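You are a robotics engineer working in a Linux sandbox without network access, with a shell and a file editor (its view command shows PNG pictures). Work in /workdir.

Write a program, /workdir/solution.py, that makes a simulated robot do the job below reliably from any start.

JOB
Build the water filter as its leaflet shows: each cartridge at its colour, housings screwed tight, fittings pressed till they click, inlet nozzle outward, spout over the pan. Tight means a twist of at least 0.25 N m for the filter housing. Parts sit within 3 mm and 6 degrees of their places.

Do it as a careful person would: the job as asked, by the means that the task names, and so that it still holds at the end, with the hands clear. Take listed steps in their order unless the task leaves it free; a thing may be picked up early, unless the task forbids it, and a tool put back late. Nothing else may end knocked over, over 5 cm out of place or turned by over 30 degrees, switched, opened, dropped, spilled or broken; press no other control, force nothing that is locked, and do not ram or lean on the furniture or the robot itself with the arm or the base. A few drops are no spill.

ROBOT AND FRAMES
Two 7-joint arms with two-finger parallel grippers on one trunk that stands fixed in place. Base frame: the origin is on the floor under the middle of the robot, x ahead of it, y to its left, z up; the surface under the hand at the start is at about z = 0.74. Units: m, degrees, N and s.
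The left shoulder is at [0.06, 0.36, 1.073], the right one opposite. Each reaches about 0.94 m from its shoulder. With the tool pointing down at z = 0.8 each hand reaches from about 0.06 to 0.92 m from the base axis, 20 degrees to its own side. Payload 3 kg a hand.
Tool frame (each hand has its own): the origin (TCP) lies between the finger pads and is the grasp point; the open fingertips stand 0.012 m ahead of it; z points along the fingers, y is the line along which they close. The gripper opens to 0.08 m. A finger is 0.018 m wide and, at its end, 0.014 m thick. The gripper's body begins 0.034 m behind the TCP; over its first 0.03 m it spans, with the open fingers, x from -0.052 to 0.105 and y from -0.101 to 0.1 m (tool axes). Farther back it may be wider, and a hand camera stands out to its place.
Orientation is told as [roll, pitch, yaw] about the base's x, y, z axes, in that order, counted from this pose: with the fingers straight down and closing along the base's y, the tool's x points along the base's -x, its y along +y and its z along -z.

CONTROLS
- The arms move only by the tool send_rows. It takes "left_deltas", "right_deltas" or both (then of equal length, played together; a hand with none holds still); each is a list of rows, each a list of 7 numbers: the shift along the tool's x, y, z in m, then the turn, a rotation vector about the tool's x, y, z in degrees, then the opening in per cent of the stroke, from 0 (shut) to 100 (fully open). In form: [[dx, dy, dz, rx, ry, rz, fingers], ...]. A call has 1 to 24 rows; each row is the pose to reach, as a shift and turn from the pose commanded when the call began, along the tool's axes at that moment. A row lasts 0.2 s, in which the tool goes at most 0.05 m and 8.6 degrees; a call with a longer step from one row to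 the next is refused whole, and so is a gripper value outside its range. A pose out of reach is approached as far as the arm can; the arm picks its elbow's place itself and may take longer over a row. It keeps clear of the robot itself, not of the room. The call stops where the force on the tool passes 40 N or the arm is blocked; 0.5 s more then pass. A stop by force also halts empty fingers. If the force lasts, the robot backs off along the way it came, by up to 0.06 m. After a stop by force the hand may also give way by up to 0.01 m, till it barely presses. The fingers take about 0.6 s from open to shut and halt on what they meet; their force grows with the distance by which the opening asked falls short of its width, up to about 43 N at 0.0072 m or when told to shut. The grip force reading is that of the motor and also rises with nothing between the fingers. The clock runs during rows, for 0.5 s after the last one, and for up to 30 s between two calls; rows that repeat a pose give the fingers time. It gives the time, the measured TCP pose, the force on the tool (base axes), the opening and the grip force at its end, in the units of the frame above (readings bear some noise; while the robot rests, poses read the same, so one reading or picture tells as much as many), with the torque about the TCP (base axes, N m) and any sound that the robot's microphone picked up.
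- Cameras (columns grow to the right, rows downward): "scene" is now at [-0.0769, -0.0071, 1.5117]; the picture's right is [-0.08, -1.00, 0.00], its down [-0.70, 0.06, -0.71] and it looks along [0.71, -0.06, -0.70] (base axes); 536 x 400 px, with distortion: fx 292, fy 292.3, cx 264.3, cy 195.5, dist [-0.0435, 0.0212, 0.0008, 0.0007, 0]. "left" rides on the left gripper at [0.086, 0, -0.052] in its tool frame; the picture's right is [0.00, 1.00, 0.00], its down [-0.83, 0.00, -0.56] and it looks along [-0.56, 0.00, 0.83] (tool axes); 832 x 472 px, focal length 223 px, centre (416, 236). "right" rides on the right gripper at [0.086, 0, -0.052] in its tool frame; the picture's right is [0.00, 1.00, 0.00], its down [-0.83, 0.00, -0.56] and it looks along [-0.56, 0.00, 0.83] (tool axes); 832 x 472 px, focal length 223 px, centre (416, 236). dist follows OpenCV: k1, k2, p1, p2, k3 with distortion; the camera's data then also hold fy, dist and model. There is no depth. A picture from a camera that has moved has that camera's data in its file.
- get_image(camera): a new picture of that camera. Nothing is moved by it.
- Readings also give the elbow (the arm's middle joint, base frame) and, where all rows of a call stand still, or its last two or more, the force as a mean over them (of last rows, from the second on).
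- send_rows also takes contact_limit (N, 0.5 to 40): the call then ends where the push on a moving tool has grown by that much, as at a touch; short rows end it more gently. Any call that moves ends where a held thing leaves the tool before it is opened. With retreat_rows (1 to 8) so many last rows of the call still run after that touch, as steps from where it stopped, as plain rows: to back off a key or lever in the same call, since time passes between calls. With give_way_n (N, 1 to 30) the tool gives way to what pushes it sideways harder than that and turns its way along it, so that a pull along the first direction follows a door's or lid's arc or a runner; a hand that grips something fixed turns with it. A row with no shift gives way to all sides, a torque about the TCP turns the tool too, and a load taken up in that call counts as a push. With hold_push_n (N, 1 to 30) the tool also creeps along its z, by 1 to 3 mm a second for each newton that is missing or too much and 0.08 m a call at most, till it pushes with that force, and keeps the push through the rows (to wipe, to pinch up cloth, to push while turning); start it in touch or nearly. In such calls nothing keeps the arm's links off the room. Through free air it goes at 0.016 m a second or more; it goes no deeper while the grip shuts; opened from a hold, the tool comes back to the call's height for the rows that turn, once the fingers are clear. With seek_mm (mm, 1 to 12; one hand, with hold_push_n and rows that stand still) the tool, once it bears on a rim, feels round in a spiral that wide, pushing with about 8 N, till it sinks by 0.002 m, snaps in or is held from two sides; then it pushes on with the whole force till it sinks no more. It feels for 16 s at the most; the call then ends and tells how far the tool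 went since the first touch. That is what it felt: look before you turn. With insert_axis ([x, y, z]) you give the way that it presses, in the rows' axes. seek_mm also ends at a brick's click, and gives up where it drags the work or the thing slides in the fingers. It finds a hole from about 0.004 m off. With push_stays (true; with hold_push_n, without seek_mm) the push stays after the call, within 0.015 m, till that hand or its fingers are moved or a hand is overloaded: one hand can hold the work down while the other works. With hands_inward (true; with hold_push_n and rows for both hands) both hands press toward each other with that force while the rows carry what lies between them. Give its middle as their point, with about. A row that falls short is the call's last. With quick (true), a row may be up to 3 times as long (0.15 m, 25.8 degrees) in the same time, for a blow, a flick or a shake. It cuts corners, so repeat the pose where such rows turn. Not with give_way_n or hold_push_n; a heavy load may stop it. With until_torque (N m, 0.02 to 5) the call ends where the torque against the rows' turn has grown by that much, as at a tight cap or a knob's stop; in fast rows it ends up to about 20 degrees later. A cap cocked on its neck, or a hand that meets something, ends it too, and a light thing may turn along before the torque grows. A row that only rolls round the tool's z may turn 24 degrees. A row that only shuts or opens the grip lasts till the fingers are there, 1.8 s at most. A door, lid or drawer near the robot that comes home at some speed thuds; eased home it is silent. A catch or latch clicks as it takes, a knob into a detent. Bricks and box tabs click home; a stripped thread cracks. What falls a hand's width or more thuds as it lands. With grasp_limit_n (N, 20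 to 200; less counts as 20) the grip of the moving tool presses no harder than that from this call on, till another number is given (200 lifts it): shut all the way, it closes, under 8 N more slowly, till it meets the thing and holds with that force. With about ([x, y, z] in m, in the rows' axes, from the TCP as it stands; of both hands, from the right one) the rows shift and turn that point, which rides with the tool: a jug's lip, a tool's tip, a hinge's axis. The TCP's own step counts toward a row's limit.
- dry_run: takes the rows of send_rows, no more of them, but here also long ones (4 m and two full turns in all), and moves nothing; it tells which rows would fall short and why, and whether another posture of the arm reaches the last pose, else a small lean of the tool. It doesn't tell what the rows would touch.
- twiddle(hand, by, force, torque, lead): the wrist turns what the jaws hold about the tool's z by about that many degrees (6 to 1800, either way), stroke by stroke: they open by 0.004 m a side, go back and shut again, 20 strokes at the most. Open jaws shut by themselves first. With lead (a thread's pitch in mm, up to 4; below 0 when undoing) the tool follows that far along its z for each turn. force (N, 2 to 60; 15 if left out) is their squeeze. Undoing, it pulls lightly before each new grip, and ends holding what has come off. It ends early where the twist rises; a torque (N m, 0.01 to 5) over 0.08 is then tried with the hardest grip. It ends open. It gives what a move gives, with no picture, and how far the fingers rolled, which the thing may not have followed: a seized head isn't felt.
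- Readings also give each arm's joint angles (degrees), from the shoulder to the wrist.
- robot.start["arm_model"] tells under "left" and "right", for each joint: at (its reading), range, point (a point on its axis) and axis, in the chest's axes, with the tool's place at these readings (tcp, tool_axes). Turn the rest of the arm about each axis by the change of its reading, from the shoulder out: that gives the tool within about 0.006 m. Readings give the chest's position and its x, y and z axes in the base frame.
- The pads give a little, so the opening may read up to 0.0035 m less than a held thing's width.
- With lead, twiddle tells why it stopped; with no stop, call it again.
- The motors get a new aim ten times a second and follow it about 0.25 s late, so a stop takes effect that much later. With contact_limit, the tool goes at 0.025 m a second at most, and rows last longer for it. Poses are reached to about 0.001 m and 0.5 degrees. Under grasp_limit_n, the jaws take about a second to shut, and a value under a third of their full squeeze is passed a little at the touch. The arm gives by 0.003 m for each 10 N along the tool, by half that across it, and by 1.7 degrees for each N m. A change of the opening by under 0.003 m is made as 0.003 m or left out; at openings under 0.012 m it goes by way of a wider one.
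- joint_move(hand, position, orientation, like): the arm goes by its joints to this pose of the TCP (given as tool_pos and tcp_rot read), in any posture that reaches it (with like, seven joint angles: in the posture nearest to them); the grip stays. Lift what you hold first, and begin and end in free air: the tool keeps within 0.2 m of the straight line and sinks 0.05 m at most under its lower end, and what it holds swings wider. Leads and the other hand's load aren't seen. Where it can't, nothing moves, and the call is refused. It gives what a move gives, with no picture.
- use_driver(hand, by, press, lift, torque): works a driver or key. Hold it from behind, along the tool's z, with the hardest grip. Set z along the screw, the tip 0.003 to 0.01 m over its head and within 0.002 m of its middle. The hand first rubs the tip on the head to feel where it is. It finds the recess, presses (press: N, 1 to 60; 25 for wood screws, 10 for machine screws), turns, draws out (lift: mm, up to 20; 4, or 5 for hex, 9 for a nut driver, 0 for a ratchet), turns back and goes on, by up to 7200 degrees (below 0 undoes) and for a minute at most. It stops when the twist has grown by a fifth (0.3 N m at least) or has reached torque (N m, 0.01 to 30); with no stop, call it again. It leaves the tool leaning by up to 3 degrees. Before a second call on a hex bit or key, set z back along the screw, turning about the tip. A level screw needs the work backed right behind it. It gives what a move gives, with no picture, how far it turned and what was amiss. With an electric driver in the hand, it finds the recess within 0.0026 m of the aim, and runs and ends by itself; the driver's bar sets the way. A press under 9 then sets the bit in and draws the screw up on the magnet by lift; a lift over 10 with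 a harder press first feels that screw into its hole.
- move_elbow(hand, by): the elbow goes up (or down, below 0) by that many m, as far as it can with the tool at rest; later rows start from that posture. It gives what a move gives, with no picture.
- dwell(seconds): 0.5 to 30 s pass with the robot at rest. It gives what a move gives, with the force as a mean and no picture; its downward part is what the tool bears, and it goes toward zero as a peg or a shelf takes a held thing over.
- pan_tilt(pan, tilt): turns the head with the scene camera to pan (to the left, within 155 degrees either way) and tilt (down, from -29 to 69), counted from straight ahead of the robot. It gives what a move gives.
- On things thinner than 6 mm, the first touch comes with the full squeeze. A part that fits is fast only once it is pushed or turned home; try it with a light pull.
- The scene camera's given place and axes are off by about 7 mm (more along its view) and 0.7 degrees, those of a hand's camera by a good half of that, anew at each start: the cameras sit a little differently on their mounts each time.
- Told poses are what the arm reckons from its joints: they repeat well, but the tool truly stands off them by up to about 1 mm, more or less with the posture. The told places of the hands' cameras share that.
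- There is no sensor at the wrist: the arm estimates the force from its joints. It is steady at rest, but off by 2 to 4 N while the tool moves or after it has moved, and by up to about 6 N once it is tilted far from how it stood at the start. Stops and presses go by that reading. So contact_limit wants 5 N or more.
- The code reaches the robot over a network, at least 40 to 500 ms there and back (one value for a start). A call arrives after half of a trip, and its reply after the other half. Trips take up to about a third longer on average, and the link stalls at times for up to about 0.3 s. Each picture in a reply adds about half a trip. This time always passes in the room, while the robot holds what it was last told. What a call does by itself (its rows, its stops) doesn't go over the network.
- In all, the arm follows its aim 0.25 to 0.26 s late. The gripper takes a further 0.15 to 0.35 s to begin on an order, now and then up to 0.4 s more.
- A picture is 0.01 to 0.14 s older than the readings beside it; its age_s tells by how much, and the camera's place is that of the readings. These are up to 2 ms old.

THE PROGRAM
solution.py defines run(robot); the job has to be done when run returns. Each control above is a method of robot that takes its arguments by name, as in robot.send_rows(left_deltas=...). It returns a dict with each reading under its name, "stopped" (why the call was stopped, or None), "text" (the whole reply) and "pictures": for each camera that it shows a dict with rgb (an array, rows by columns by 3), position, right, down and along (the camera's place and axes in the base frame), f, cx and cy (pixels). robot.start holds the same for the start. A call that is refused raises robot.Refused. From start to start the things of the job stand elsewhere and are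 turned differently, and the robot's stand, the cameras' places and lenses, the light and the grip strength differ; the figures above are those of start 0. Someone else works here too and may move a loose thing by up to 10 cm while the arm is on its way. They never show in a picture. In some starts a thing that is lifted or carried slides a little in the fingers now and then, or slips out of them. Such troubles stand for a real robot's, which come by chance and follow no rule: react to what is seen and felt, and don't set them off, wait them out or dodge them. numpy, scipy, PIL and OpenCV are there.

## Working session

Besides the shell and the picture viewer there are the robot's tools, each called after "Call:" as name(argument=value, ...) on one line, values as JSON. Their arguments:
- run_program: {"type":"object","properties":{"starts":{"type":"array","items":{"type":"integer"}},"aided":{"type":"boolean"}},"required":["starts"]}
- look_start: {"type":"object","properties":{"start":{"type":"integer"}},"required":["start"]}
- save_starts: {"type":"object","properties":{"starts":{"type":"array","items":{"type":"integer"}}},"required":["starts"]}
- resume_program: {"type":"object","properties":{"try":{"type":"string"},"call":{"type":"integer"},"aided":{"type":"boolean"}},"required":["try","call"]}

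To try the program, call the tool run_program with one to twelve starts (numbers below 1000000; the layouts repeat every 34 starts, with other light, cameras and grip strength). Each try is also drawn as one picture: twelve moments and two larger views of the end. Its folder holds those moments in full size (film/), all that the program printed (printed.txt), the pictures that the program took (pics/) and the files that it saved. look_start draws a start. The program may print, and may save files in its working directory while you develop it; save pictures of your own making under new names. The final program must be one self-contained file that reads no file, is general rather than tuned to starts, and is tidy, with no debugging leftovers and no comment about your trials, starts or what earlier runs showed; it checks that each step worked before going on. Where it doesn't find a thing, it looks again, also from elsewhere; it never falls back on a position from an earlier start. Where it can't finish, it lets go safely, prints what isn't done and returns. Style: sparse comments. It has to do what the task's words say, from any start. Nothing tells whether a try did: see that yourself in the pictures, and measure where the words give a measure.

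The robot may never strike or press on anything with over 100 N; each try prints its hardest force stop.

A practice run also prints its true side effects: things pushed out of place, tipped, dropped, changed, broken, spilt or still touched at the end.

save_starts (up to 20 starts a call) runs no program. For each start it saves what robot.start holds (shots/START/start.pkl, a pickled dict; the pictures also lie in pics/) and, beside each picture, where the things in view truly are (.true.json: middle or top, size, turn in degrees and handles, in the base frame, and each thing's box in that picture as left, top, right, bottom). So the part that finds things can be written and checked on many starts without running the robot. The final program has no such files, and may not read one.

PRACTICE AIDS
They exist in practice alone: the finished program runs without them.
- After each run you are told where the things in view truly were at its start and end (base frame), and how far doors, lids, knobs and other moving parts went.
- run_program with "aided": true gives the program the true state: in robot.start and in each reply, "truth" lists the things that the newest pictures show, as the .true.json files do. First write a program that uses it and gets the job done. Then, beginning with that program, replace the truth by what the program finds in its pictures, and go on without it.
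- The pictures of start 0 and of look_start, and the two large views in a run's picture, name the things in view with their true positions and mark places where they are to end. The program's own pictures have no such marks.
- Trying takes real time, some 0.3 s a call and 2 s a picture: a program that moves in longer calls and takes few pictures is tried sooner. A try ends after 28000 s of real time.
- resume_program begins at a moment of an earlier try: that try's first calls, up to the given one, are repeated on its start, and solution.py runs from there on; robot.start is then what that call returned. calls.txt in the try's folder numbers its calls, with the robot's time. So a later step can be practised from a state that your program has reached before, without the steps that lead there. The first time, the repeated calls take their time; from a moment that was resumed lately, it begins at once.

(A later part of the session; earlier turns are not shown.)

```bash
cd /workdir; cat src/a_geom.py src/b_models.py
```

```text
import copy
import itertools

import cv2
import numpy as np
from scipy import ndimage
from scipy.optimize import least_squares
from scipy.spatial.transform import Rotation

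# Geometry. Poses are 4x4 matrices, single or stacked; shapes are written in mm and held in m.

X, Y, Z = np.eye(3)
SAME = np.eye(4)
RANDOM = np.random.default_rng(0)


def norm(v):
    return np.linalg.norm(v, axis=-1)


def unit(v):
    return v / (norm(v)[..., None] + 1e-12)


def frame(R=np.eye(3), p=(0, 0, 0)):
    T = np.tile(SAME, np.broadcast_shapes(np.shape(R)[:-2], np.shape(p)[:-1]) + (1, 1))
    T[..., :3, :3], T[..., :3, 3] = R, p
    return T


def place(T):
    return T[..., :3, 3]


def shift(*p):
    return frame(p=p[0] if len(p) == 1 else p)


def spin(vector):
    vector = np.asarray(vector, float)
    return frame(Rotation.from_rotvec(vector.reshape(-1, 3)).as_matrix().reshape(*vector.shape, 3))


def turn(axis, degrees):
    return spin(unit(np.asarray(axis, float)) * np.radians(degrees)[..., None])


def inverse(T):
    R = T[..., :3, :3].swapaxes(-1, -2)
    return frame(R, -(R @ T[..., :3, 3:])[..., 0])


def apply(T, points):
    return np.asarray(points) @ T[..., :3, :3].swapaxes(-1, -2) + (place(T) if T.ndim == 2 else place(T)[..., None, :])


def rotvec(T):
    return Rotation.from_matrix(T[..., :3, :3].reshape(-1, 3, 3)).as_rotvec().reshape(*T.shape[:-2], 3)


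def angle(a, b):
    return np.degrees(np.arccos(np.clip((unit(a) * unit(b)).sum(-1), -1, 1)))


def swing(a, b):
    """The smallest turn that takes direction a to direction b."""
    return turn(np.cross(a, b) + 1e-9 * np.cross(a, [0.6, 0.8, 1e-3]), angle(a, b))


def about(point, T):
    return shift(point) @ T @ shift(-np.asarray(point))


def nudge(T, step):
    """T shifted by step[:3] and turned about its own origin by step[3:], along the outer axes."""
    return shift(step[..., :3]) @ about(place(T), spin(step[..., 3:])) @ T


def between(a, b, share):
    step = np.r_[place(b) - place(a), rotvec(b @ inverse(a))]
    return nudge(a, np.asarray(share)[..., None] * step)


def spread(half, step):
    n = max(1, int(2 * half / step))
    return (np.arange(n) + 0.5) / n * 2 - 1


def circle(radius, step, least=6):
    a = np.linspace(0, 2 * np.pi, max(least, int(2 * np.pi * radius / step)), endpoint=False)
    return np.c_[np.cos(a), np.sin(a), a * 0]


class Solid:
    """A box, or a cylinder along its own z that may be hollow."""

    def __init__(self, pose, half, colour, is_round=False, bore=0.0):
        self.pose, self.half, self.colour, self.is_round, self.bore = pose, np.array(half), colour, is_round, bore

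    def moved(self, T):
        return Solid(T @ self.pose, self.half, self.colour, self.is_round, self.bore)

    def local(self, points):
        return (points - place(self.pose)) @ self.pose[:3, :3]

    def corners(self):
        return apply(self.pose, self.half * list(itertools.product((-1, 1), repeat=3)))

    def distance(self, points):
        x, y, z = np.moveaxis(self.local(points), -1, 0)
        if self.is_round:
            radius = np.sqrt(x * x + y * y)
            x, y = np.maximum(radius - self.half[0], (self.bore or -1) - radius), -1
        else:
            x, y = abs(x) - self.half[0], abs(y) - self.half[1]
        z = abs(z) - self.half[2]
        outside = np.sqrt(np.maximum(x, 0) ** 2 + np.maximum(y, 0) ** 2 + np.maximum(z, 0) ** 2)
        return outside + np.minimum(np.maximum(np.maximum(x, y), z), 0)

    def cast(self, eye, rays, shrink=0.0):
        """The multiple of each ray at which it first meets the solid, or infinity."""
        o = np.moveaxis(self.local(eye), -1, 0)
        d = np.moveaxis(rays @ self.pose[:3, :3], -1, 0) + 1e-12
        half, enter, leave = self.half - shrink, -np.inf, np.inf
        for k in (2,) if self.is_round else (0, 1, 2):
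            middle, span = -o[k] / d[k], half[k] / abs(d[k])
            enter, leave = np.maximum(enter, middle - span), np.minimum(leave, middle + span)
        if self.is_round:
            square = d[0] ** 2 + d[1] ** 2
            middle = -(o[0] * d[0] + o[1] * d[1]) / square
            miss = o[0] ** 2 + o[1] ** 2 - middle ** 2 * square
            span = np.sqrt(np.maximum(half[0] ** 2 - miss, 0) / square)
            enter, leave = np.maximum(enter, middle - span), np.minimum(leave, middle + span)
            if self.bore:
                span = np.sqrt(np.maximum((self.bore + shrink) ** 2 - miss, 0) / square)
                enter = np.where(abs(enter - middle) < span, middle + span, enter)
        return np.where((enter < leave) & (enter > 0), enter, np.inf)

    def outline(self, eye, step):
        """Points and directions along the edges and the silhouette, hidden ones too."""
        points, along = [], []
        if self.is_round:
            for radius, end in itertools.product(filter(None, (self.half[0], self.bore)), (-1, 1)):
                ring = circle(radius, step, 12)
                points.append(ring * radius + Z * end * self.half[2])
                along.append(np.cross(Z, ring))
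            o, t = self.local(eye), spread(self.half[2], step)
            for side in (-1, 1):
                a = np.arctan2(o[1], o[0]) + side * np.arccos(min(1, self.half[0] / (np.hypot(o[0], o[1]) + 1e-9)))
                points.append(np.c_[t * 0 + np.cos(a), t * 0 + np.sin(a), t] * self.half)
                along.append(np.tile(Z, (len(t), 1)))
        else:
            for k, u, v in itertools.product(range(3), (-1, 1), (-1, 1)):
                t = spread(self.half[k], step)
                points.append(np.roll(np.c_[t, t * 0 + u, t * 0 + v], k, 1) * self.half)
                along.append(np.tile(np.eye(3)[k], (len(t), 1)))
        return apply(self.pose, np.vstack(points)), np.vstack(along) @ self.pose[:3, :3].T

    def patches(self, step):
        """Middles of small pieces of the surface, and their outward areas."""
        points, areas, (a, _, h) = [], [], self.half
        if self.is_round:
            heights = spread(h, step) * h
            for (radius, side), z in itertools.product(((a, 1), (self.bore, -1))[:1 + bool(self.bore)], heights):
                ring = circle(radius, step)
                points.append(ring * radius + Z * z)
                areas.append(ring * side * 4 * np.pi * radius * h / len(ring) / len(heights))
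            radii = (a + self.bore) / 2 + spread((a - self.bore) / 2, step) * (a - self.bore) / 2
            for radius, end in itertools.product(radii, (-1, 1)):
                ring = circle(radius, step, 3)
                points.append(ring * radius + Z * end * h)
                areas.append(ring * 0 + Z * end * 2 * np.pi * radius * (a - self.bore) / len(ring) / len(radii))
        else:
            for k, end in itertools.product(range(3), (-1, 1)):
                _, b, c = np.roll(self.half, -k)
                face = np.roll(list(itertools.product([end], spread(b, step), spread(c, step))), k, 1)
                points.append(face * self.half)
                areas.append(face * 0 + np.eye(3)[k] * end * 4 * b * c / len(face))
        return apply(self.pose, np.vstack(points)), np.vstack(areas) @ self.pose[:3, :3].T


def rod(a, b, diameter, colour='', bore=0.0):
    a, b = np.array(a) / 1e3, np.array(b) / 1e3
    half = diameter / 2e3, diameter / 2e3, norm(b - a) / 2
    return Solid(shift((a + b) / 2) @ swing(Z, unit(b - a)), half, colour, True, bore / 2e3)


def post(z0, z1, diameter, colour='', bore=0.0, at=(0, 0)):
    return rod((*at, z0), (*at, z1), diameter, colour, bore)


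def block(xs, ys, zs, colour=''):
    bounds = np.array([xs, ys, zs]) / 1e3
    return Solid(shift(bounds.mean(1)), abs(bounds[:, 1] - bounds[:, 0]) / 2, colour)


def moved(T, solids):
    return [solid.moved(T) for solid in solids]


def distance(solids, points):
    return np.min([solid.distance(points) for solid in solids], 0)


def cast(solids, eye, rays, shrink=0.0):
    return np.min([solid.cast(eye, rays, shrink) for solid in solids], 0)


class Cloud:
    """Points all over some solids, in small groups, for testing many poses against obstacles at once."""

    def __init__(self, solids, step):
        points = np.vstack([p for s in solids for p in (s.patches(step)[0], s.outline(X, step)[0])])
        self.points = points[distance(solids, points) > -1e-4]
        groups = [self.points]
        while len(groups[0]) > 24:
            groups = [half for g in groups for half in np.array_split(g[g[:, np.ptp(g, axis=0).argmax()].argsort()], 2)]
        self.groups = np.array([np.resize(g, groups[0].shape) for g in groups])
        self.middles = self.groups.mean(1)
        self.radii = norm(self.groups - self.middles[:, None]).max(1)

    def clearance(self, poses, obstacles, cap=0.02):
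        """The least distance to the obstacles at each pose; it is exact up to cap, unless they overlap by far."""
        poses = poses.reshape(-1, 4, 4)
        least, size = np.full(len(poses), cap), norm(self.points).max()
        for solid in obstacles:
            near = np.flatnonzero((solid.distance(place(poses)) < size + least) & (least > min(cap, 0) - 0.002))
            if len(near):
                n, g = np.nonzero(solid.distance(apply(poses[near], self.middles)) < self.radii + least[near, None])
                np.minimum.at(least, near[n], solid.distance(apply(poses[near[n]], self.groups[g])).min(1))
        return least


# The things. Places are in the frame of the filter's base: origin under its middle, z from the floor.

TABLE = 0.740
BOSSES = [(40, 125), (40, 40), (40, -45)]
RING_STANDS = [(-45, 340), (-45, 250), (50, -365)]


def tray(x, y, wall, zs, colour, at=(0, 0)):
    sides = [block((s * (x - wall), s * x), (-y, y), zs, colour) for s in (-1, 1)]
    sides += [block((wall - x, x - wall), (s * (y - wall), s * y), zs, colour) for s in (-1, 1)]
    return moved(shift(at[0] / 1e3, at[1] / 1e3, 0), sides)


SOCKETS = [post(780, 793, 18.5, 'grey', 12, (-50, 150)),
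           *[post(780, 791.3, 16.5, 'grey', 8.6, (-50, y)) for y in (110, 74, 44, 8, -24)],
           post(780, 791.4, 21.6, 'grey', 12.5, (-50, -66)), post(780, 797, 18.4, 'grey', 8.8, (45, -135)),
           *tray(34, 32, 3, (780, 784.4), 'grey', (-40, -135))]
MOUNTS = [solid for at in BOSSES for solid in (post(780, 791.7, 42.4, 'white', at=at), post(791.7, 808, 12.7, 'white', at=at))]
LABELS = [block((-5.75, 5.75), (y - 27.5, y + 27.5), (779.9, 780.3), colour)
          for (_, y), colour in zip(BOSSES, ('white', 'black', 'orange'))]
SLAB = [block((-81, 81), (-176, 176), (749, 779), 'any'), block((-79, 79), (-174, 174), (770, 780), 'pale')]
BOARD = [block((-90, 180), (-421, 421), (700, 749), 'board'),
         *[post(749, 760.5, 21, 'board', 8, (143, y)) for y in (128, 92, 48, 12, -45)],
         post(749, 761.2, 25, 'board', 12, (143, -110)), post(749, 767, 18, 'board', 8, (155, -185)),
         *[solid for (x, y), d, w in [(at, 42.6, 28) for at in RING_STANDS] + [((135, -330), 18, 18)]
           for solid in (post(749, 760, d, 'board', at=(x, y)), block((x - 5, x + 5), (y - w, y + w), (749, 758), 'board'))]]
ROOM = [block((-500, 500), (-660, 640), (600, 740), 'table'),
        block((0, 30), (-900, 900), (0, 310), 'any').moved(shift(0.239, 0, TABLE) @ turn(Y, 30)),
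        block((-600, 600), (635, 800), (0, 2000), 'any'),
        block((-103, 196), (-660, -437), (740, 845), 'any')]
FIXED = ROOM + BOARD + SLAB + SOCKETS + MOUNTS + LABELS


def fingers(gap):
    g = gap * 500
    return [block((-x, x), (s * (g + y0), s * (g + y1)), zs, 'any') for s in (-1, 1) for x, y0, y1, zs in
            ((9, 0, 14, (-7, 12)), (10, 4, 19, (-14, -7)), (10.5, 5, 23, (-22, -14)), (10.5, 5, 26.5, (-40, -22)))]


def pads(gap):
    return [block((-9, 9), (s * gap * 500, s * (gap * 500 + 9)), (-5.2, 8.9), 'black') for s in (-1, 1)]


PALM = [block((-19, 19), (-99, 99), (-55, -41), 'any'), block((-23, 23), (-102, 102), (-112, -50), 'any'),
        block((-14, 14), (-93, 93), (-42, -34), 'any'), block((-31, 31), (-60, 60), (-112, -62), 'any'),
        block((-52, 0), (-19, 19), (-82, -46), 'any'),
        block((-10, 10), (-16, 16), (-26, -3.5), 'any').moved(shift(0.086, 0, -0.052) @ turn(Y, -34.3)),
        rod((28, 0, -95), (90, 0, -70), 24, 'any'), post(-170, -110, 92, 'any'),
        *[rod((0, 0, -138), (40, y, -138), 50, 'any') for y in (-95, 95)]]


def sphere_points(n):
    k = np.arange(n) + 0.5
    z, a = 1 - 2 * k / n, k * np.pi * (3 - 5 ** 0.5)
    return np.c_[np.sqrt(1 - z * z) * np.cos(a), np.sqrt(1 - z * z) * np.sin(a), z]


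DIRECTIONS = sphere_points(160)


class Kind:
    """What a part looks like and how it can be held. It is written upright on z = 0 and kept about its middle.

    turns is how many places round z look alike (0: all); with ends, it is the same upside down.
    A grip is two ends of the line that the pads press on, the width there, and the closing axis (None: any across z).
    key is the colour that gives it away, upright how much likelier it stands than not, homes the stands made for it.
    """

    def __init__(self, name, solids, grips=(), key='', turns=0, ends=False, upright=0.0, homes=(), tips=()):
        self.name, self.key, self.turns, self.ends, self.upright = name, key, turns, ends, upright
        heights = np.vstack([s.outline(X, 1)[0] for s in solids])[:, 2]
        self.middle = (heights.min() + heights.max()) / 2
        self.solids = moved(shift(0, 0, -self.middle), solids)
        self.grips, self.tips = ([(np.array(line) / 1e3 - Z * self.middle, width / 1e3, axis) for line, width, axis in g] for g in (grips, tips))
        self.homes = [self.standing(*home) for home in homes]
        self.seen = [s for s in self.solids if s.colour != 'clear']
        step = np.sqrt(sum(norm(s.patches(0.01)[1]).sum() for s in self.seen) / 300)
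        pieces = [(*s.patches(step), s.colour) for s in self.seen]
        points, areas = np.vstack([p for p, _, _ in pieces]), np.vstack([a for _, a, _ in pieces])
        outer = distance(self.seen, points + unit(areas) * 3e-4) > 0
        self.points, self.areas = points[outer].astype(np.float32), areas[outer].astype(np.float32)
        self.colours = np.concatenate([[c] * len(p) for p, _, c in pieces])[outer]
        lifted = self.points + unit(self.areas) * 3e-4
        self.open_to = np.isinf(cast(self.seen, lifted, DIRECTIONS[:, None]))
        self.cloud = Cloud(self.solids, max(0.003, step))
        self.radius = norm(self.cloud.points).max()

    def standing(self, x, y, z, yaw=0):
        return shift(x / 1e3, y / 1e3, z / 1e3 + self.middle) @ turn(Z, yaw)


def girth(z0, z1, width, axis=None):
    return ((0, 0, z0), (0, 0, z1)), width, axis


def endwise(height, y=0):
    return ((0, y - 2.5, height / 2), (0, y + 2.5, height / 2)), height, Z


def cartridge(name, body, caps):
    return Kind(name + ' cartridge', [post(0, 4, 32.6, caps, 14.5), post(4, 91, 32, body, 14.5), post(91, 95, 32.6, caps, 14.5)],
                [girth(4, 91, 32)], body, ends=True)


ARCH = [(0, 0, 32), (0, 0, 115), (-3.5, 0, 128), (-13, 0, 139), (-26, 0, 143.7), (-62, 0, 145), (-74, 0, 142),
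        (-83, 0, 132.5), (-85.8, 0, 121), (-85.9, 0, 104)]
SPOUT = Kind('spout', [post(0, 9, 8, 'metal'), post(9, 32, 19, 'metal'), *[rod(a, b, 9.5, 'metal') for a, b in zip(ARCH, ARCH[1:])]],
             [girth(45, 115, 9.5, Y), (((0, 0, 110), (-4, 0, 130)), 9.5, Y)], 'metal', turns=1, homes=[(155, -185, 758, 15)])
LINK = Kind('link tube', [*[post(*sizes, 'white', at=(0, y)) for y in (-18, 18) for sizes in ((0, 9, 8), (9, 29, 15.2), (29, 30.8, 11))],
                          rod((0, -18, 22.8), (0, 18, 22.8), 10.2, 'blue')],
            [girth(9, 29, 51.2, Y), (((0, -9, 22.8), (0, 9, 22.8)), 10.2, X), *[(((0, y, 9), (0, y, 29)), 15.2, X) for y in (-18, 18)]],
            'blue', turns=2, tips=[endwise(30.8, -18), endwise(30.8, 18)])
SIEVE = Kind('inlet sieve', [post(0, 26, 11, 'red')], [girth(0, 26, 11)], 'red', ends=True, tips=[endwise(26)])
VALVE = Kind('tap valve', [post(0, 10.3, 12, 'brass'), post(10.3, 21.7, 17.6, 'brass'), post(21.7, 32, 7.5, 'brass')],
             [girth(10.3, 21.7, 17.6)], 'brass', tips=[endwise(32)])
STOPPER = Kind('flush stopper', [post(0, 9, 8, 'black'), post(9, 24.7, 15.6, 'black')], [girth(9, 24.7, 15.6)], 'black',
               tips=[endwise(24.7)])
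ELBOW = Kind('inlet elbow', [post(0, 28, 27, 'white', 20), post(28, 37.5, 27, 'white'), post(37.5, 40, 22.5, 'white'),
                             rod((0, 10, 32), (0, 27, 32), 13, 'white'), rod((0, 27, 32), (0, 30.7, 32), 11, 'red')],
             [girth(0, 37.5, 27)], 'white', turns=1, tips=[endwise(40)])
COLLAR = Kind('spout collar', [post(0, 5.5, 33, 'metal', 19.6), post(5.5, 9, 28, 'metal', 19.6)], [girth(0, 5.5, 33)],
              'metal', upright=0.15, homes=[(135, -330, 758)])
PAN = Kind('drip pan', [block((-27.4, 27.4), (-25.3, 25.3), (0, 2.5), 'black'), *tray(29.7, 27.6, 2.3, (0, 18), 'black')],
           [girth(0, 18, 56, Y), girth(0, 18, 60, X)], 'black', turns=2, upright=0.15)
KNOB = Kind('tap knob', [post(0, 11, 29.5, 'blue', 8), post(11, 15, 29.5, 'blue'), post(15, 17, 26.5, 'blue')],
            [girth(0, 15, 29.5)], 'blue', upright=0.15)
RING = Kind('sealing ring', [post(0, 4, 54, 'black', 44)], [girth(0, 4, 54)], 'black', ends=True,
            homes=[(x, y, 758) for x, y in RING_STANDS])
GRID = Kind('drip grid', [*[block((x - 2, x + 2), (-24, 24), (10, 12.5), 'metal') for x in range(-24, 25, 8)],
                          *[block((-26, 26), (s * 20, s * 23.5), (0, 10), 'metal') for s in (-1, 1)],
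                          block((-10, 10), (-1.25, 1.25), (12.5, 24.5), 'metal')],
            [girth(12.5, 24.5, 2.5, Y), girth(0, 12.5, 48, Y)], 'metal', turns=2, upright=0.1)
CARTRIDGES = [cartridge('sediment', 'white', 'blue'), cartridge('carbon', 'black', 'white'), cartridge('mineral', 'orange', 'white')]
HOUSING = Kind('filter housing', [post(0, 14, 55.3, 'blue', 46), post(14, 104.4, 51, 'clear', 46),
                                  post(104.4, 118, 55.3, 'blue'), post(118, 121, 51, 'blue')],
               [girth(104.4, 118, 55.3), girth(26, 92, 51)], 'blue')
```

```bash
cd /workdir; cat src/c_vision.py
```

```text
# Seeing. Colours are told by warmth, greenness and brightness, as logarithms: their means, then their spreads.

TINTS = {'table': (0.5, -0.02, 4.2, 0.14, 0.025, 0.4), 'board': (0.54, 0.06, 4.7, 0.09, 0.025, 0.45),
         'pale': (-0.01, 0, 5.1, 0.035, 0.015, 0.3), 'grey': (-0.03, 0, 4.3, 0.05, 0.02, 0.4),
         'white': (0.12, 0, 5.0, 0.08, 0.02, 0.35), 'black': (0.15, 0.003, 3.55, 0.19, 0.03, 0.32),
         'blue': (-0.72, 0.08, 4.3, 0.2, 0.05, 0.5), 'red': (1.25, -0.37, 4.0, 0.22, 0.07, 0.5),
         'orange': (1.1, -0.02, 4.3, 0.16, 0.05, 0.45), 'brass': (1.45, 0.36, 4.1, 0.3, 0.07, 0.7),
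         'shade': (0.3, 0.015, 4.6, 0.08, 0.02, 0.3), 'metal': (0.1, 0, 4.8, 0.13, 0.03, 0.55), 'clear': (-0.08, 0.02, 4.2, 0.2, 0.04, 0.5)}
COLOUR = {name: k for k, name in enumerate([*TINTS, 'any'])}


def likelihood(tints, colour):
    warm, green, bright, *spreads = TINTS[colour]
    across = tints[..., 1] - tints[..., 0] * (green / warm)
    misses = (tints[..., 0] - warm, across, tints[..., 2] - bright)
    return (1 + sum((miss / s) ** 2 for miss, s in zip(misses, spreads)) / 5) ** -4 / float(np.prod(spreads))


def sample(image, pixels):
    flat = pixels.reshape(len(pixels), -1, 2).astype(np.float32)
    return cv2.remap(image, flat, None, cv2.INTER_LINEAR, borderMode=cv2.BORDER_REPLICATE).reshape(*pixels.shape[:-1], 3)


class View:
    """A picture of a hand camera."""

    def __init__(self, arm, picture):
        self.arm, self.rgb, self.tool, self.gap = arm, picture['rgb'], arm.told, arm.gap
        self.lens = np.array([[picture['f'], 0, picture['cx'] - 0.5], [0, picture['f'], picture['cy'] - 0.5], [0, 0, 1]])
        self.size = np.array(self.rgb.shape[1::-1])

    @property
    def pose(self):
        return self.arm.anchor @ self.tool @ self.arm.mount

    def pixels(self, points):
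        """Where points in the camera's own frame show."""
        return (points @ self.lens.T)[..., :2] / np.maximum(points[..., 2:], 1e-3)

    def project(self, points):
        return self.pixels(apply(inverse(self.pose), points))

    def hand(self):
        return moved(self.arm.anchor @ self.tool, fingers(self.gap) + PALM[:2])

    def bounds(self, corners):
        """The pixel bounds of a box, as (left, top), (right, bottom)."""
        q = apply(inverse(self.pose), corners)
        front, back = q[q[:, 2] > 0.005], q[q[:, 2] <= 0.005]
        if not len(front):
            return np.zeros((2, 2), int)
        cut = front[:, None] + (back - front[:, None]) * (front[:, None, 2:] - 0.005) / (front[:, None, 2:] - back[:, 2:])
        pixels = self.pixels(np.vstack([front, cut.reshape(-1, 3)]))
        return np.clip([pixels.min(0), pixels.max(0) + 2], 0, self.size).astype(int)

    def render(self, solids, lo, hi):
        """Depth and colour of the solids between two pixels."""
        pose = self.pose
        grid = np.dstack(np.broadcast_arrays(np.arange(lo[0], hi[0]), np.arange(lo[1], hi[1])[:, None], 1))
        rays = grid @ (pose[:3, :3] @ np.linalg.inv(self.lens)).T
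        depth, colour = np.full(grid.shape[:2], 9.0), np.full(grid.shape[:2], COLOUR['any'])
        for solid in solids:
            a, b = np.clip(self.bounds(solid.corners()), lo, hi) - lo
            if (b > a).all():
                area = np.s_[a[1]:b[1], a[0]:b[0]]
                hit = solid.cast(place(pose), rays[area])
                colour[area][hit < depth[area]] = COLOUR[solid.colour]
                depth[area] = np.minimum(depth[area], hit)
        return depth, colour


class Window:
    """Part of a view, set against what is known to be there."""

    def __init__(self, view, known, centre=None, radius=0.0):
        self.view, self.pose = view, view.pose
        self.lo, self.hi = np.zeros(2, int), view.size
        if centre is not None:
            self.lo, self.hi = view.bounds(Solid(shift(centre), [radius] * 3, '').corners())
        self.empty = (self.hi - self.lo < 4).any()
        if self.empty:
            return
        self.smooth = cv2.GaussianBlur(view.rgb[self.lo[1]:self.hi[1], self.lo[0]:self.hi[0]].astype(np.float32), (0, 0), 0.7)
        self.depth, self.behind = view.render(known + view.hand(), self.lo, self.hi)
        self.free = ndimage.minimum_filter(self.depth, 3) + 0.003
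        self.free[[0, -1]] = self.free[:, [0, -1]] = 0
        self.maps = {}

    def tints(self):
        r, g, b = np.moveaxis(np.log(self.smooth * self.view.arm.balance.astype(np.float32) + 6), -1, 0)
        return np.dstack([r - b, g - (r + b) / 2, (r + g + b) / 3])

    def evidence(self, colour):
        """From -1 to 1: how much better the colour explains each pixel than the known things do."""
        if not self.maps:
            tints = self.tints()
            each = np.array([likelihood(tints, name) for name in TINTS])
            each = np.concatenate([each, 3 * each.mean(0)[None]])
            known = ndimage.maximum_filter(np.take_along_axis(each, self.behind[None], 0)[0], 1)
            self.maps = {'tints': tints, 'known': known + 0.03 * each[-1]}
        if colour not in self.maps:
            chance = likelihood(self.maps['tints'], colour)
            if colour in ('white', 'metal'):
                chance += 0.4 * likelihood(self.maps['tints'], 'shade')
            self.maps[colour] = np.clip(np.log(chance / self.maps['known']) / 1.5, {'metal': -0.4, 'white': -0.7}.get(colour, -1), 1)
        return self.maps[colour]

    def index(self, pixels):
        inside = np.clip(pixels - self.lo + 0.5, 0, self.hi - self.lo - 1).astype(np.int32)
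        return inside[..., 1] * self.depth.shape[1] + inside[..., 0]

    def shows(self, points):
        q = apply(inverse(self.pose), points)
        return (q[..., 2] > 0.02) & (q[..., 2] < self.free.take(self.index(self.view.pixels(q))))

    def agreement(self, kind, poses):
        """For each pose of a part: the evidence summed over its pixels, and how many pixels those are."""
        relative = (inverse(self.pose) @ poses).astype(np.float32)
        eye = place(inverse(relative)).astype(np.float32)
        q = apply(relative, kind.points)
        index = self.index(self.view.pixels(q))
        area = np.maximum(eye @ kind.areas.T - (kind.areas * kind.points).sum(1), 0) * self.view.lens[0, 0] ** 2
        area *= kind.open_to[(eye @ DIRECTIONS.T).argmax(1)] * (q[..., 2] > 0.02) * (q[..., 2] < self.free.take(index))
        area /= np.maximum(q[..., 2], 0.02) ** 3
        total = sum((self.evidence(c).take(index[:, kind.colours == c]) * area[:, kind.colours == c]).sum(1)
                    for c in np.unique(kind.colours))
        return total, area.sum(1)

    def edges(self, solids, relative, reach):
        """Visible outline points of the solids, their normals in the picture, and the offset and strength of the edge there."""
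        eye = place(inverse(relative))
        step = max(0.001, norm(eye - np.mean([place(s.pose) for s in solids], 0)) / 110)
        points, along = (np.vstack(x) for x in zip(*[s.outline(eye, step) for s in solids]))
        keep = self.shows(apply(self.pose @ relative, points))
        points, along = points[keep], along[keep]
        keep = (cast(solids, eye, points - eye, 1e-4) > 0.999) & (distance(solids, points) > -1e-4)
        beside = np.cross(unit(points - eye), along) * 4e-4
        left, right = (cast(solids, eye, points + s * beside - eye) for s in (-1, 1))
        keep &= np.abs(np.minimum(left, 9) + np.minimum(right, 9) - 2) * norm(points - eye) > 2e-4
        points, along = points[keep], along[keep]
        if not len(points):
            return points, np.zeros((0, 2)), np.zeros(0), np.zeros(0)
        pixels = self.view.pixels(apply(relative, points))
        tangent = unit(self.view.pixels(apply(relative, points + along * 1e-4)) - pixels)
        normal = tangent[:, ::-1] * (-1, 1)
        steps = np.arange(-reach - 0.75, reach + 0.8, 0.25)
        line = (pixels - self.lo)[:, None] + normal[:, None] * steps[:, None]
        profile = sum(sample(self.smooth, line + tangent[:, None] * t) for t in (-1, 0, 1)) / 3
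        slope = norm(profile[:, 4:] - profile[:, :-4])
        peaks = slope[:, 1:-1] * (slope[:, 1:-1] >= np.maximum(slope[:, 2:], slope[:, :-2]))
        k, rows = (peaks * np.exp(-(steps[3:-3] / reach) ** 2 / 2)).argmax(1), np.arange(len(points))
        a, b, c = (slope[rows, k + i] for i in range(3))
        offset = steps[k + 3] + np.clip((c - a) / (8 * (2 * b - a - c) + 1e-6), -0.2, 0.2)
        contrast = peaks[rows, k] / np.clip(profile.mean((1, 2)) / 110, 0.5, 1)
        return points, normal, offset, np.clip((contrast - 3) / 15, 0, 1)


def align(pairs, relative, spread, reaches):
    """The numbers x, of about that spread, that lay outlines on edges, and the share of each outline that has an edge.

    Each pair is a window and some solids; relative(x) gives their poses in the cameras' frames.
    """
    x, spread = np.zeros(len(spread)), np.array(spread)
    for reach in reaches:
        poses = relative(x * spread)
        slopes = np.array([relative((x + 1e-3 * e) * spread) - poses for e in np.eye(len(x))]) / 1e-3
        rows = []
        for k, (window, solids) in enumerate(pairs):
            points, normal, offset, strength = window.edges(solids, poses[k], reach)
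            q, dq = apply(poses[k], points), apply(slopes[:, k], points)
            flow = (dq[..., :2] - dq[..., 2:] * q[:, :2] / q[:, 2:]) / q[:, 2:] * window.view.lens[0, 0]
            rows.append(((flow * normal).sum(2).T, offset, strength))
        J, offset, strength = (np.concatenate(column) for column in zip(*rows))
        step = np.zeros(len(x))
        for _ in range(6):
            weight = 0.4 * strength / (1 + ((offset - J @ step) * 3 / reach) ** 2)
            step = np.linalg.solve(J.T @ (J * weight[:, None]) + np.eye(len(x)), J.T @ (weight * offset) - x)
        x += step
    return x * spread, np.minimum(2 * strength, 1) * np.exp(-((offset - J @ step) / 0.8) ** 2)


def orientations(n):
    """Random turns: mostly as a part stands or lies, some quite free."""
    tilt = RANDOM.choice([0, 90, 180], n, p=[0.35, 0.6, 0.05]) + RANDOM.normal(0, 1, n) * RANDOM.choice([1, 12, 45], n)
    roll = RANDOM.choice([0, 90, 180, 270], n) + RANDOM.normal(0, 1, n) * RANDOM.choice([1, 15], n)
    return turn(Z, RANDOM.uniform(0, 360, n)) @ turn(Y, tilt) @ turn(Z, roll)


def mismatch(kind, a, b):
    """How far apart two poses of a part are: in m, and in degrees of a turn that shows."""
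    R = (inverse(a) @ b)[..., :3, :3]
    tilt = angle(R[..., 2], Z)
    if kind.ends:
        tilt = np.minimum(tilt, 180 - tilt)
    twist = angle(R[..., 0], X) if kind.turns else 0
    return norm(place(a) - place(b)), np.maximum(tilt, np.minimum(twist, 180 - twist) if kind.turns == 2 else twist)


class Sighting:
    """A pose of a part, with how well its colours fill its shape and what share of its outline lies on edges."""

    def __init__(self, search, pose, matches):
        total, self.seen = search.agreement(pose[None])[:, 0]
        self.pose, self.merit, self.matches, self.lead = pose, search.merit(pose[None])[0], matches, 1
        self.fill, self.edges = total / (self.seen + 0.05), matches.sum() / (len(matches) + 5)
        self.quality = (self.edges + min(self.fill, 0.4) / 4) * (self.merit > -0.15) * (self.seen > 0.3 * len(search.windows))


class Search:
    """Looks for one kind of part near one place, in several views."""

    def __init__(self, kind, views, known, centre, reach, loose=True):
        self.kind, radius = kind, reach + kind.radius
        windows = [w for w in (Window(view, known, centre, radius) for view in views) if not w.empty]
        shares = np.array([w.shows(centre + DIRECTIONS[::4] * kind.radius * 0.6).mean() for w in windows])
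        scales = np.array([w.view.lens[0, 0] / max(0.06, apply(inverse(w.pose), centre)[2]) for w in windows])
        chosen = [k for k in np.argsort(-shares * scales)[:7] if shares[k] > 0.1]
        self.windows, self.sizes = [windows[k] for k in chosen], norm(kind.areas).sum() / 4 * scales[chosen] ** 2
        self.supports = [s for s in known if s.distance(centre) < radius] + ROOM[:1] if loose else []
        self.probes = kind.cloud.points[::len(kind.cloud.points) // 80 + 1]

    def agreement(self, poses):
        return sum(np.array(w.agreement(self.kind, poses)) / size for w, size in zip(self.windows, self.sizes))

    def merit(self, poses):
        merit = self.agreement(poses)[0] / len(self.windows)
        if self.supports:
            gap = distance(self.supports, apply(poses, self.probes)).min(1)
            merit -= 40 * np.maximum(abs(gap - 0.0005) - 0.002, 0)
        return merit

    def climb(self, poses, size, doubt=lambda poses: 0):
        """Better poses by trial and error, the best first."""
        merit = self.merit(poses) - doubt(poses)
        for keep, scale in ((48, 1), (32, 0.7), (20, 0.5), (12, 0.4), (8, 0.3), (6, 0.2), (6, 0.12), (6, 0.08)):
            best = np.argsort(-merit)[:keep]
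            poses, merit = poses[best], merit[best]
            n = max(10, min(60, 300 // len(best)))
            parents = np.repeat(poses, n, 0)
            steps = RANDOM.normal(0, size * scale, (len(parents), 6)) * (RANDOM.random((len(parents), 6)) < 0.55)
            pivots = apply(parents, self.kind.points[RANDOM.integers(len(self.kind.points), size=(len(parents), 1))])[:, 0]
            trials = shift(steps[:, :3]) @ about(pivots, spin(steps[:, 3:] * 1.5 / self.kind.radius)) @ parents
            merits = (self.merit(trials) - doubt(trials)).reshape(-1, n)
            best, better = merits.argmax(1) + np.arange(len(poses)) * n, merits.max(1) > merit
            poses[better], merit[better] = trials[best[better]], merits.max(1)[better]
        return poses[np.argsort(-merit)]

    def refine(self, pose, spread=(0.003,) * 3 + (0.15,) * 3, axes=SAME, reaches=(3, 2.5, 2, 1.5, 1.5)):
        """Fit the outline; the spread of the pose counts along the given axes. Each view may be a little off."""
        cameras = inverse(np.array([w.pose for w in self.windows]))
        posed = lambda x: nudge(pose, (x[:6].reshape(2, 3) @ axes[:3, :3].T).ravel())
        play = [0.0004 if len(cameras) > 1 else 1e-6] * 3 * len(cameras)
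        x, matches = align([(w, self.kind.seen) for w in self.windows],
                           lambda x: cameras @ shift(x[6:].reshape(-1, 3)) @ posed(x), [*spread, *play], reaches)
        return Sighting(self, posed(x), matches)

    def rivals(self, pose):
        """The same part in the same place, but the other way round."""
        flips = [turn(axis, 180) for axis in (X, Y, Z)[:3 if self.kind.turns == 1 else 2 if self.kind.turns else 1]]
        flips = flips * (not self.kind.ends) + [turn(Z, 90)] * (self.kind.turns == 2)
        return [pose @ flip for flip in flips]

    def settled(self, pose):
        """The nearest pose in which the part stands or lies flat on what is under it."""
        up = pose[2, :3]
        sides = [unit(up * (1, 1, 0))] if not self.kind.turns else [X, -X]
        pose = pose @ swing(max([Z, -Z, *sides], key=lambda side: side @ up), up)
        drop = cast(self.supports, apply(pose, self.probes) + Z * 0.01, -Z).min() - 0.01
        return shift(0, 0, -np.clip(drop, -0.01, 0.01)) @ pose

    def scores(self, found):
        most = max(len(f.matches) for f in found) + 5
        return [f.merit + 1.5 * (f.matches - 0.3).sum() / most + self.kind.upright * (f.pose[2, 2] > 0.7) for f in found]

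    def best(self, starts, given=()):
        """The best fit from the given poses and from many rough ones, with its lead over any other way of lying."""
        if not self.windows:
            return None
        picks = list(given)
        for pose in self.climb(starts, min(0.006, self.kind.radius / 4)) if len(starts) else ():
            if all(np.any(np.array(mismatch(self.kind, pose, other)) > (0.003, 15)) for other in picks):
                picks.append(pose)
        found = [self.refine(pose) for pose in picks[:len(given) + 3]]
        leader = lambda: found[np.argmax(self.scores(found))]
        if leader().edges < 0.22:
            return leader()
        found.append(self.refine(self.settled(leader().pose)))
        for rival in self.rivals(leader().pose):
            found += [self.refine(pose) for pose in (rival, self.climb(rival[None], 0.003)[0])]
        if leader().edges < 0.5:
            found.append(self.refine(self.climb(leader().pose @ spin(RANDOM.normal(0, 0.3, (300, 3))), 0.003)[0]))
        for step in (X, -X, Y, -Y) if leader().edges < 0.65 else ():
            found.append(self.refine(self.settled(leader().pose @ shift(step * min(0.003, self.kind.radius / 10)))))
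        best, scores = leader(), self.scores(found)
        others = [score for score, f in zip(scores, found) if mismatch(self.kind, best.pose, f.pose)[1] > 30]
        best.lead = max(scores) - max(others + [max(scores) - 1])
        return best

    def around(self, seed):
        """Rough poses that put some point of the key colour at the seed."""
        points = self.kind.points[self.kind.colours == self.kind.key]
        n = 1500 if self.kind.radius < 0.03 else 3000
        points = points[RANDOM.integers(len(points), size=(n, 2))].mean(1)
        return shift(seed + RANDOM.normal(0, 0.002, (n, 3))) @ orientations(n) @ shift(-points)


def hot_spots(windows, colour, grid, count):
    """Places on a grid where most views show an unexplained colour."""
    total, seen = np.zeros((2, *grid.shape[:3]), np.float32)
    for window in windows:
        q = apply(inverse(window.pose).astype(np.float32), grid)
        index = window.index(window.view.pixels(q))
        shown = (q[..., 2] > 0.02) & (q[..., 2] < window.free.take(index))
        total += shown * window.evidence(colour).take(index)
        seen += shown
    heat = ndimage.gaussian_filter(np.maximum(total / (seen + 1) - 0.2, 0), 1)
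    peaks = (heat == ndimage.maximum_filter(heat, 7)) & (heat > 0.015)
    return grid[peaks][np.argsort(-heat[peaks])[:count]]


def lattice(xs, ys, zs, step):
    axes = [np.arange(lo, hi + 1e-6, step) for lo, hi in (xs, ys, zs)]
    return np.stack(np.meshgrid(*axes, indexing='ij'), -1).astype(np.float32)


def find_base(views):
    """Where the filter's base stands, roughly, by matching its plan with the views laid flat; and how well it matches."""
    ground = lattice((0.25, 1.05), (-0.6, 0.6), (0.782, 0.782), 0.002)[:, :, 0]
    total, count = 0, 1e-3
    for view in views:
        window, points = Window(view, []), apply(view.arm.anchor, ground)
        shown = window.shows(points)[..., None]
        total, count = total + shown * sample(window.tints(), view.project(points)), count + shown
    flat = (np.where(count > 0.5, total / count, TINTS['table'][:3]) * (1, 1, 0.4)).astype(np.float32)
    solids, found = BOARD[:1] + SLAB[1:] + SOCKETS + MOUNTS + LABELS, []
    above = lattice((-0.09, 0.09), (-0.2, 0.2), (1, 1), 0.002)[:, :, 0]
    for yaw in range(-20, 21, 2):
        top = np.argmin([s.moved(turn(Z, yaw)).cast(above, -Z) for s in solids], 0)
        plan = np.array([TINTS[s.colour][:3] for s in solids])[top] * (1, 1, 0.4)
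        _, match, _, (column, row) = cv2.minMaxLoc(cv2.matchTemplate(flat, plan.astype(np.float32), cv2.TM_CCOEFF_NORMED))
        found.append((shift(*(ground[row, column] - above[0, 0])[:2], 0) @ turn(Z, yaw), match))
    return max(found, key=lambda f: f[1])


def calibrate(arm, views):
    """Set the camera's mount, its colour balance and the arm's anchor from views of the finger pads and of the base.

    It gives the share of their outlines that lie on edges.
    """
    still = copy.copy(views[0])
    still.hand, still.rgb = list, np.mean([view.rgb for view in views], 0)
    grip = Kind('pads', pads(still.gap))
    rest = still.tool @ shift(0, 0, grip.middle)
    found = arm.anchor @ rest
    still.rgb *= 34 / np.percentile(Window(still, [], place(found), grip.radius).smooth, 1, axis=(0, 1))
    search = Search(grip, [still], [], place(found), 0.02, loose=False)
    for size in (0.005, 0.002, 0.0007):
        trials = found @ shift(RANDOM.normal(0, size, (1500, 3)))
        found = trials[search.merit(trials).argmax()]
    mount = arm.mount = shift(0, 0, grip.middle) @ inverse(found) @ still.pose

    base = find_base(views)[0]
    arm.anchor = inverse(base)
    pairs = [(Window(still, []), grip.solids)] * 4 + [(Window(v, SLAB + MOUNTS), SOCKETS + LABELS) for v in views]
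    tools = inverse(np.array([window.view.tool for window, _ in pairs]))
    mounted = lambda x: shift(x[:3]) @ spin(x[3:6]) @ mount
    stood = lambda x: base @ shift(x[6:9]) @ spin(Z * x[9])
    things = lambda x: np.array([rest] * 4 + [stood(x) @ shift(play) for play in x[10:].reshape(-1, 3)])
    spread = [0.002] * 3 + [0.012] * 3 + [0.005] * 3 + [0.02] + [0.0002] * 3 * len(views)
    x, edges = align(pairs, lambda x: inverse(mounted(x)) @ tools @ things(x), spread, (6, 5, 4, 3, 3, 2, 2, 1.5, 1.5))
    arm.mount, arm.anchor = mounted(x), inverse(stood(x))

    bare = lattice((-0.035, -0.012), (-0.07, 0.15), (0.785, 0.785), 0.005).reshape(-1, 3)
    pale = np.vstack([sample(w.smooth, w.view.project(bare))[w.shows(bare)] for w, _ in pairs[4:]])
    arm.balance = 1 / np.median(pale / pale.mean(1, keepdims=True), 0)
    return edges.mean()
```

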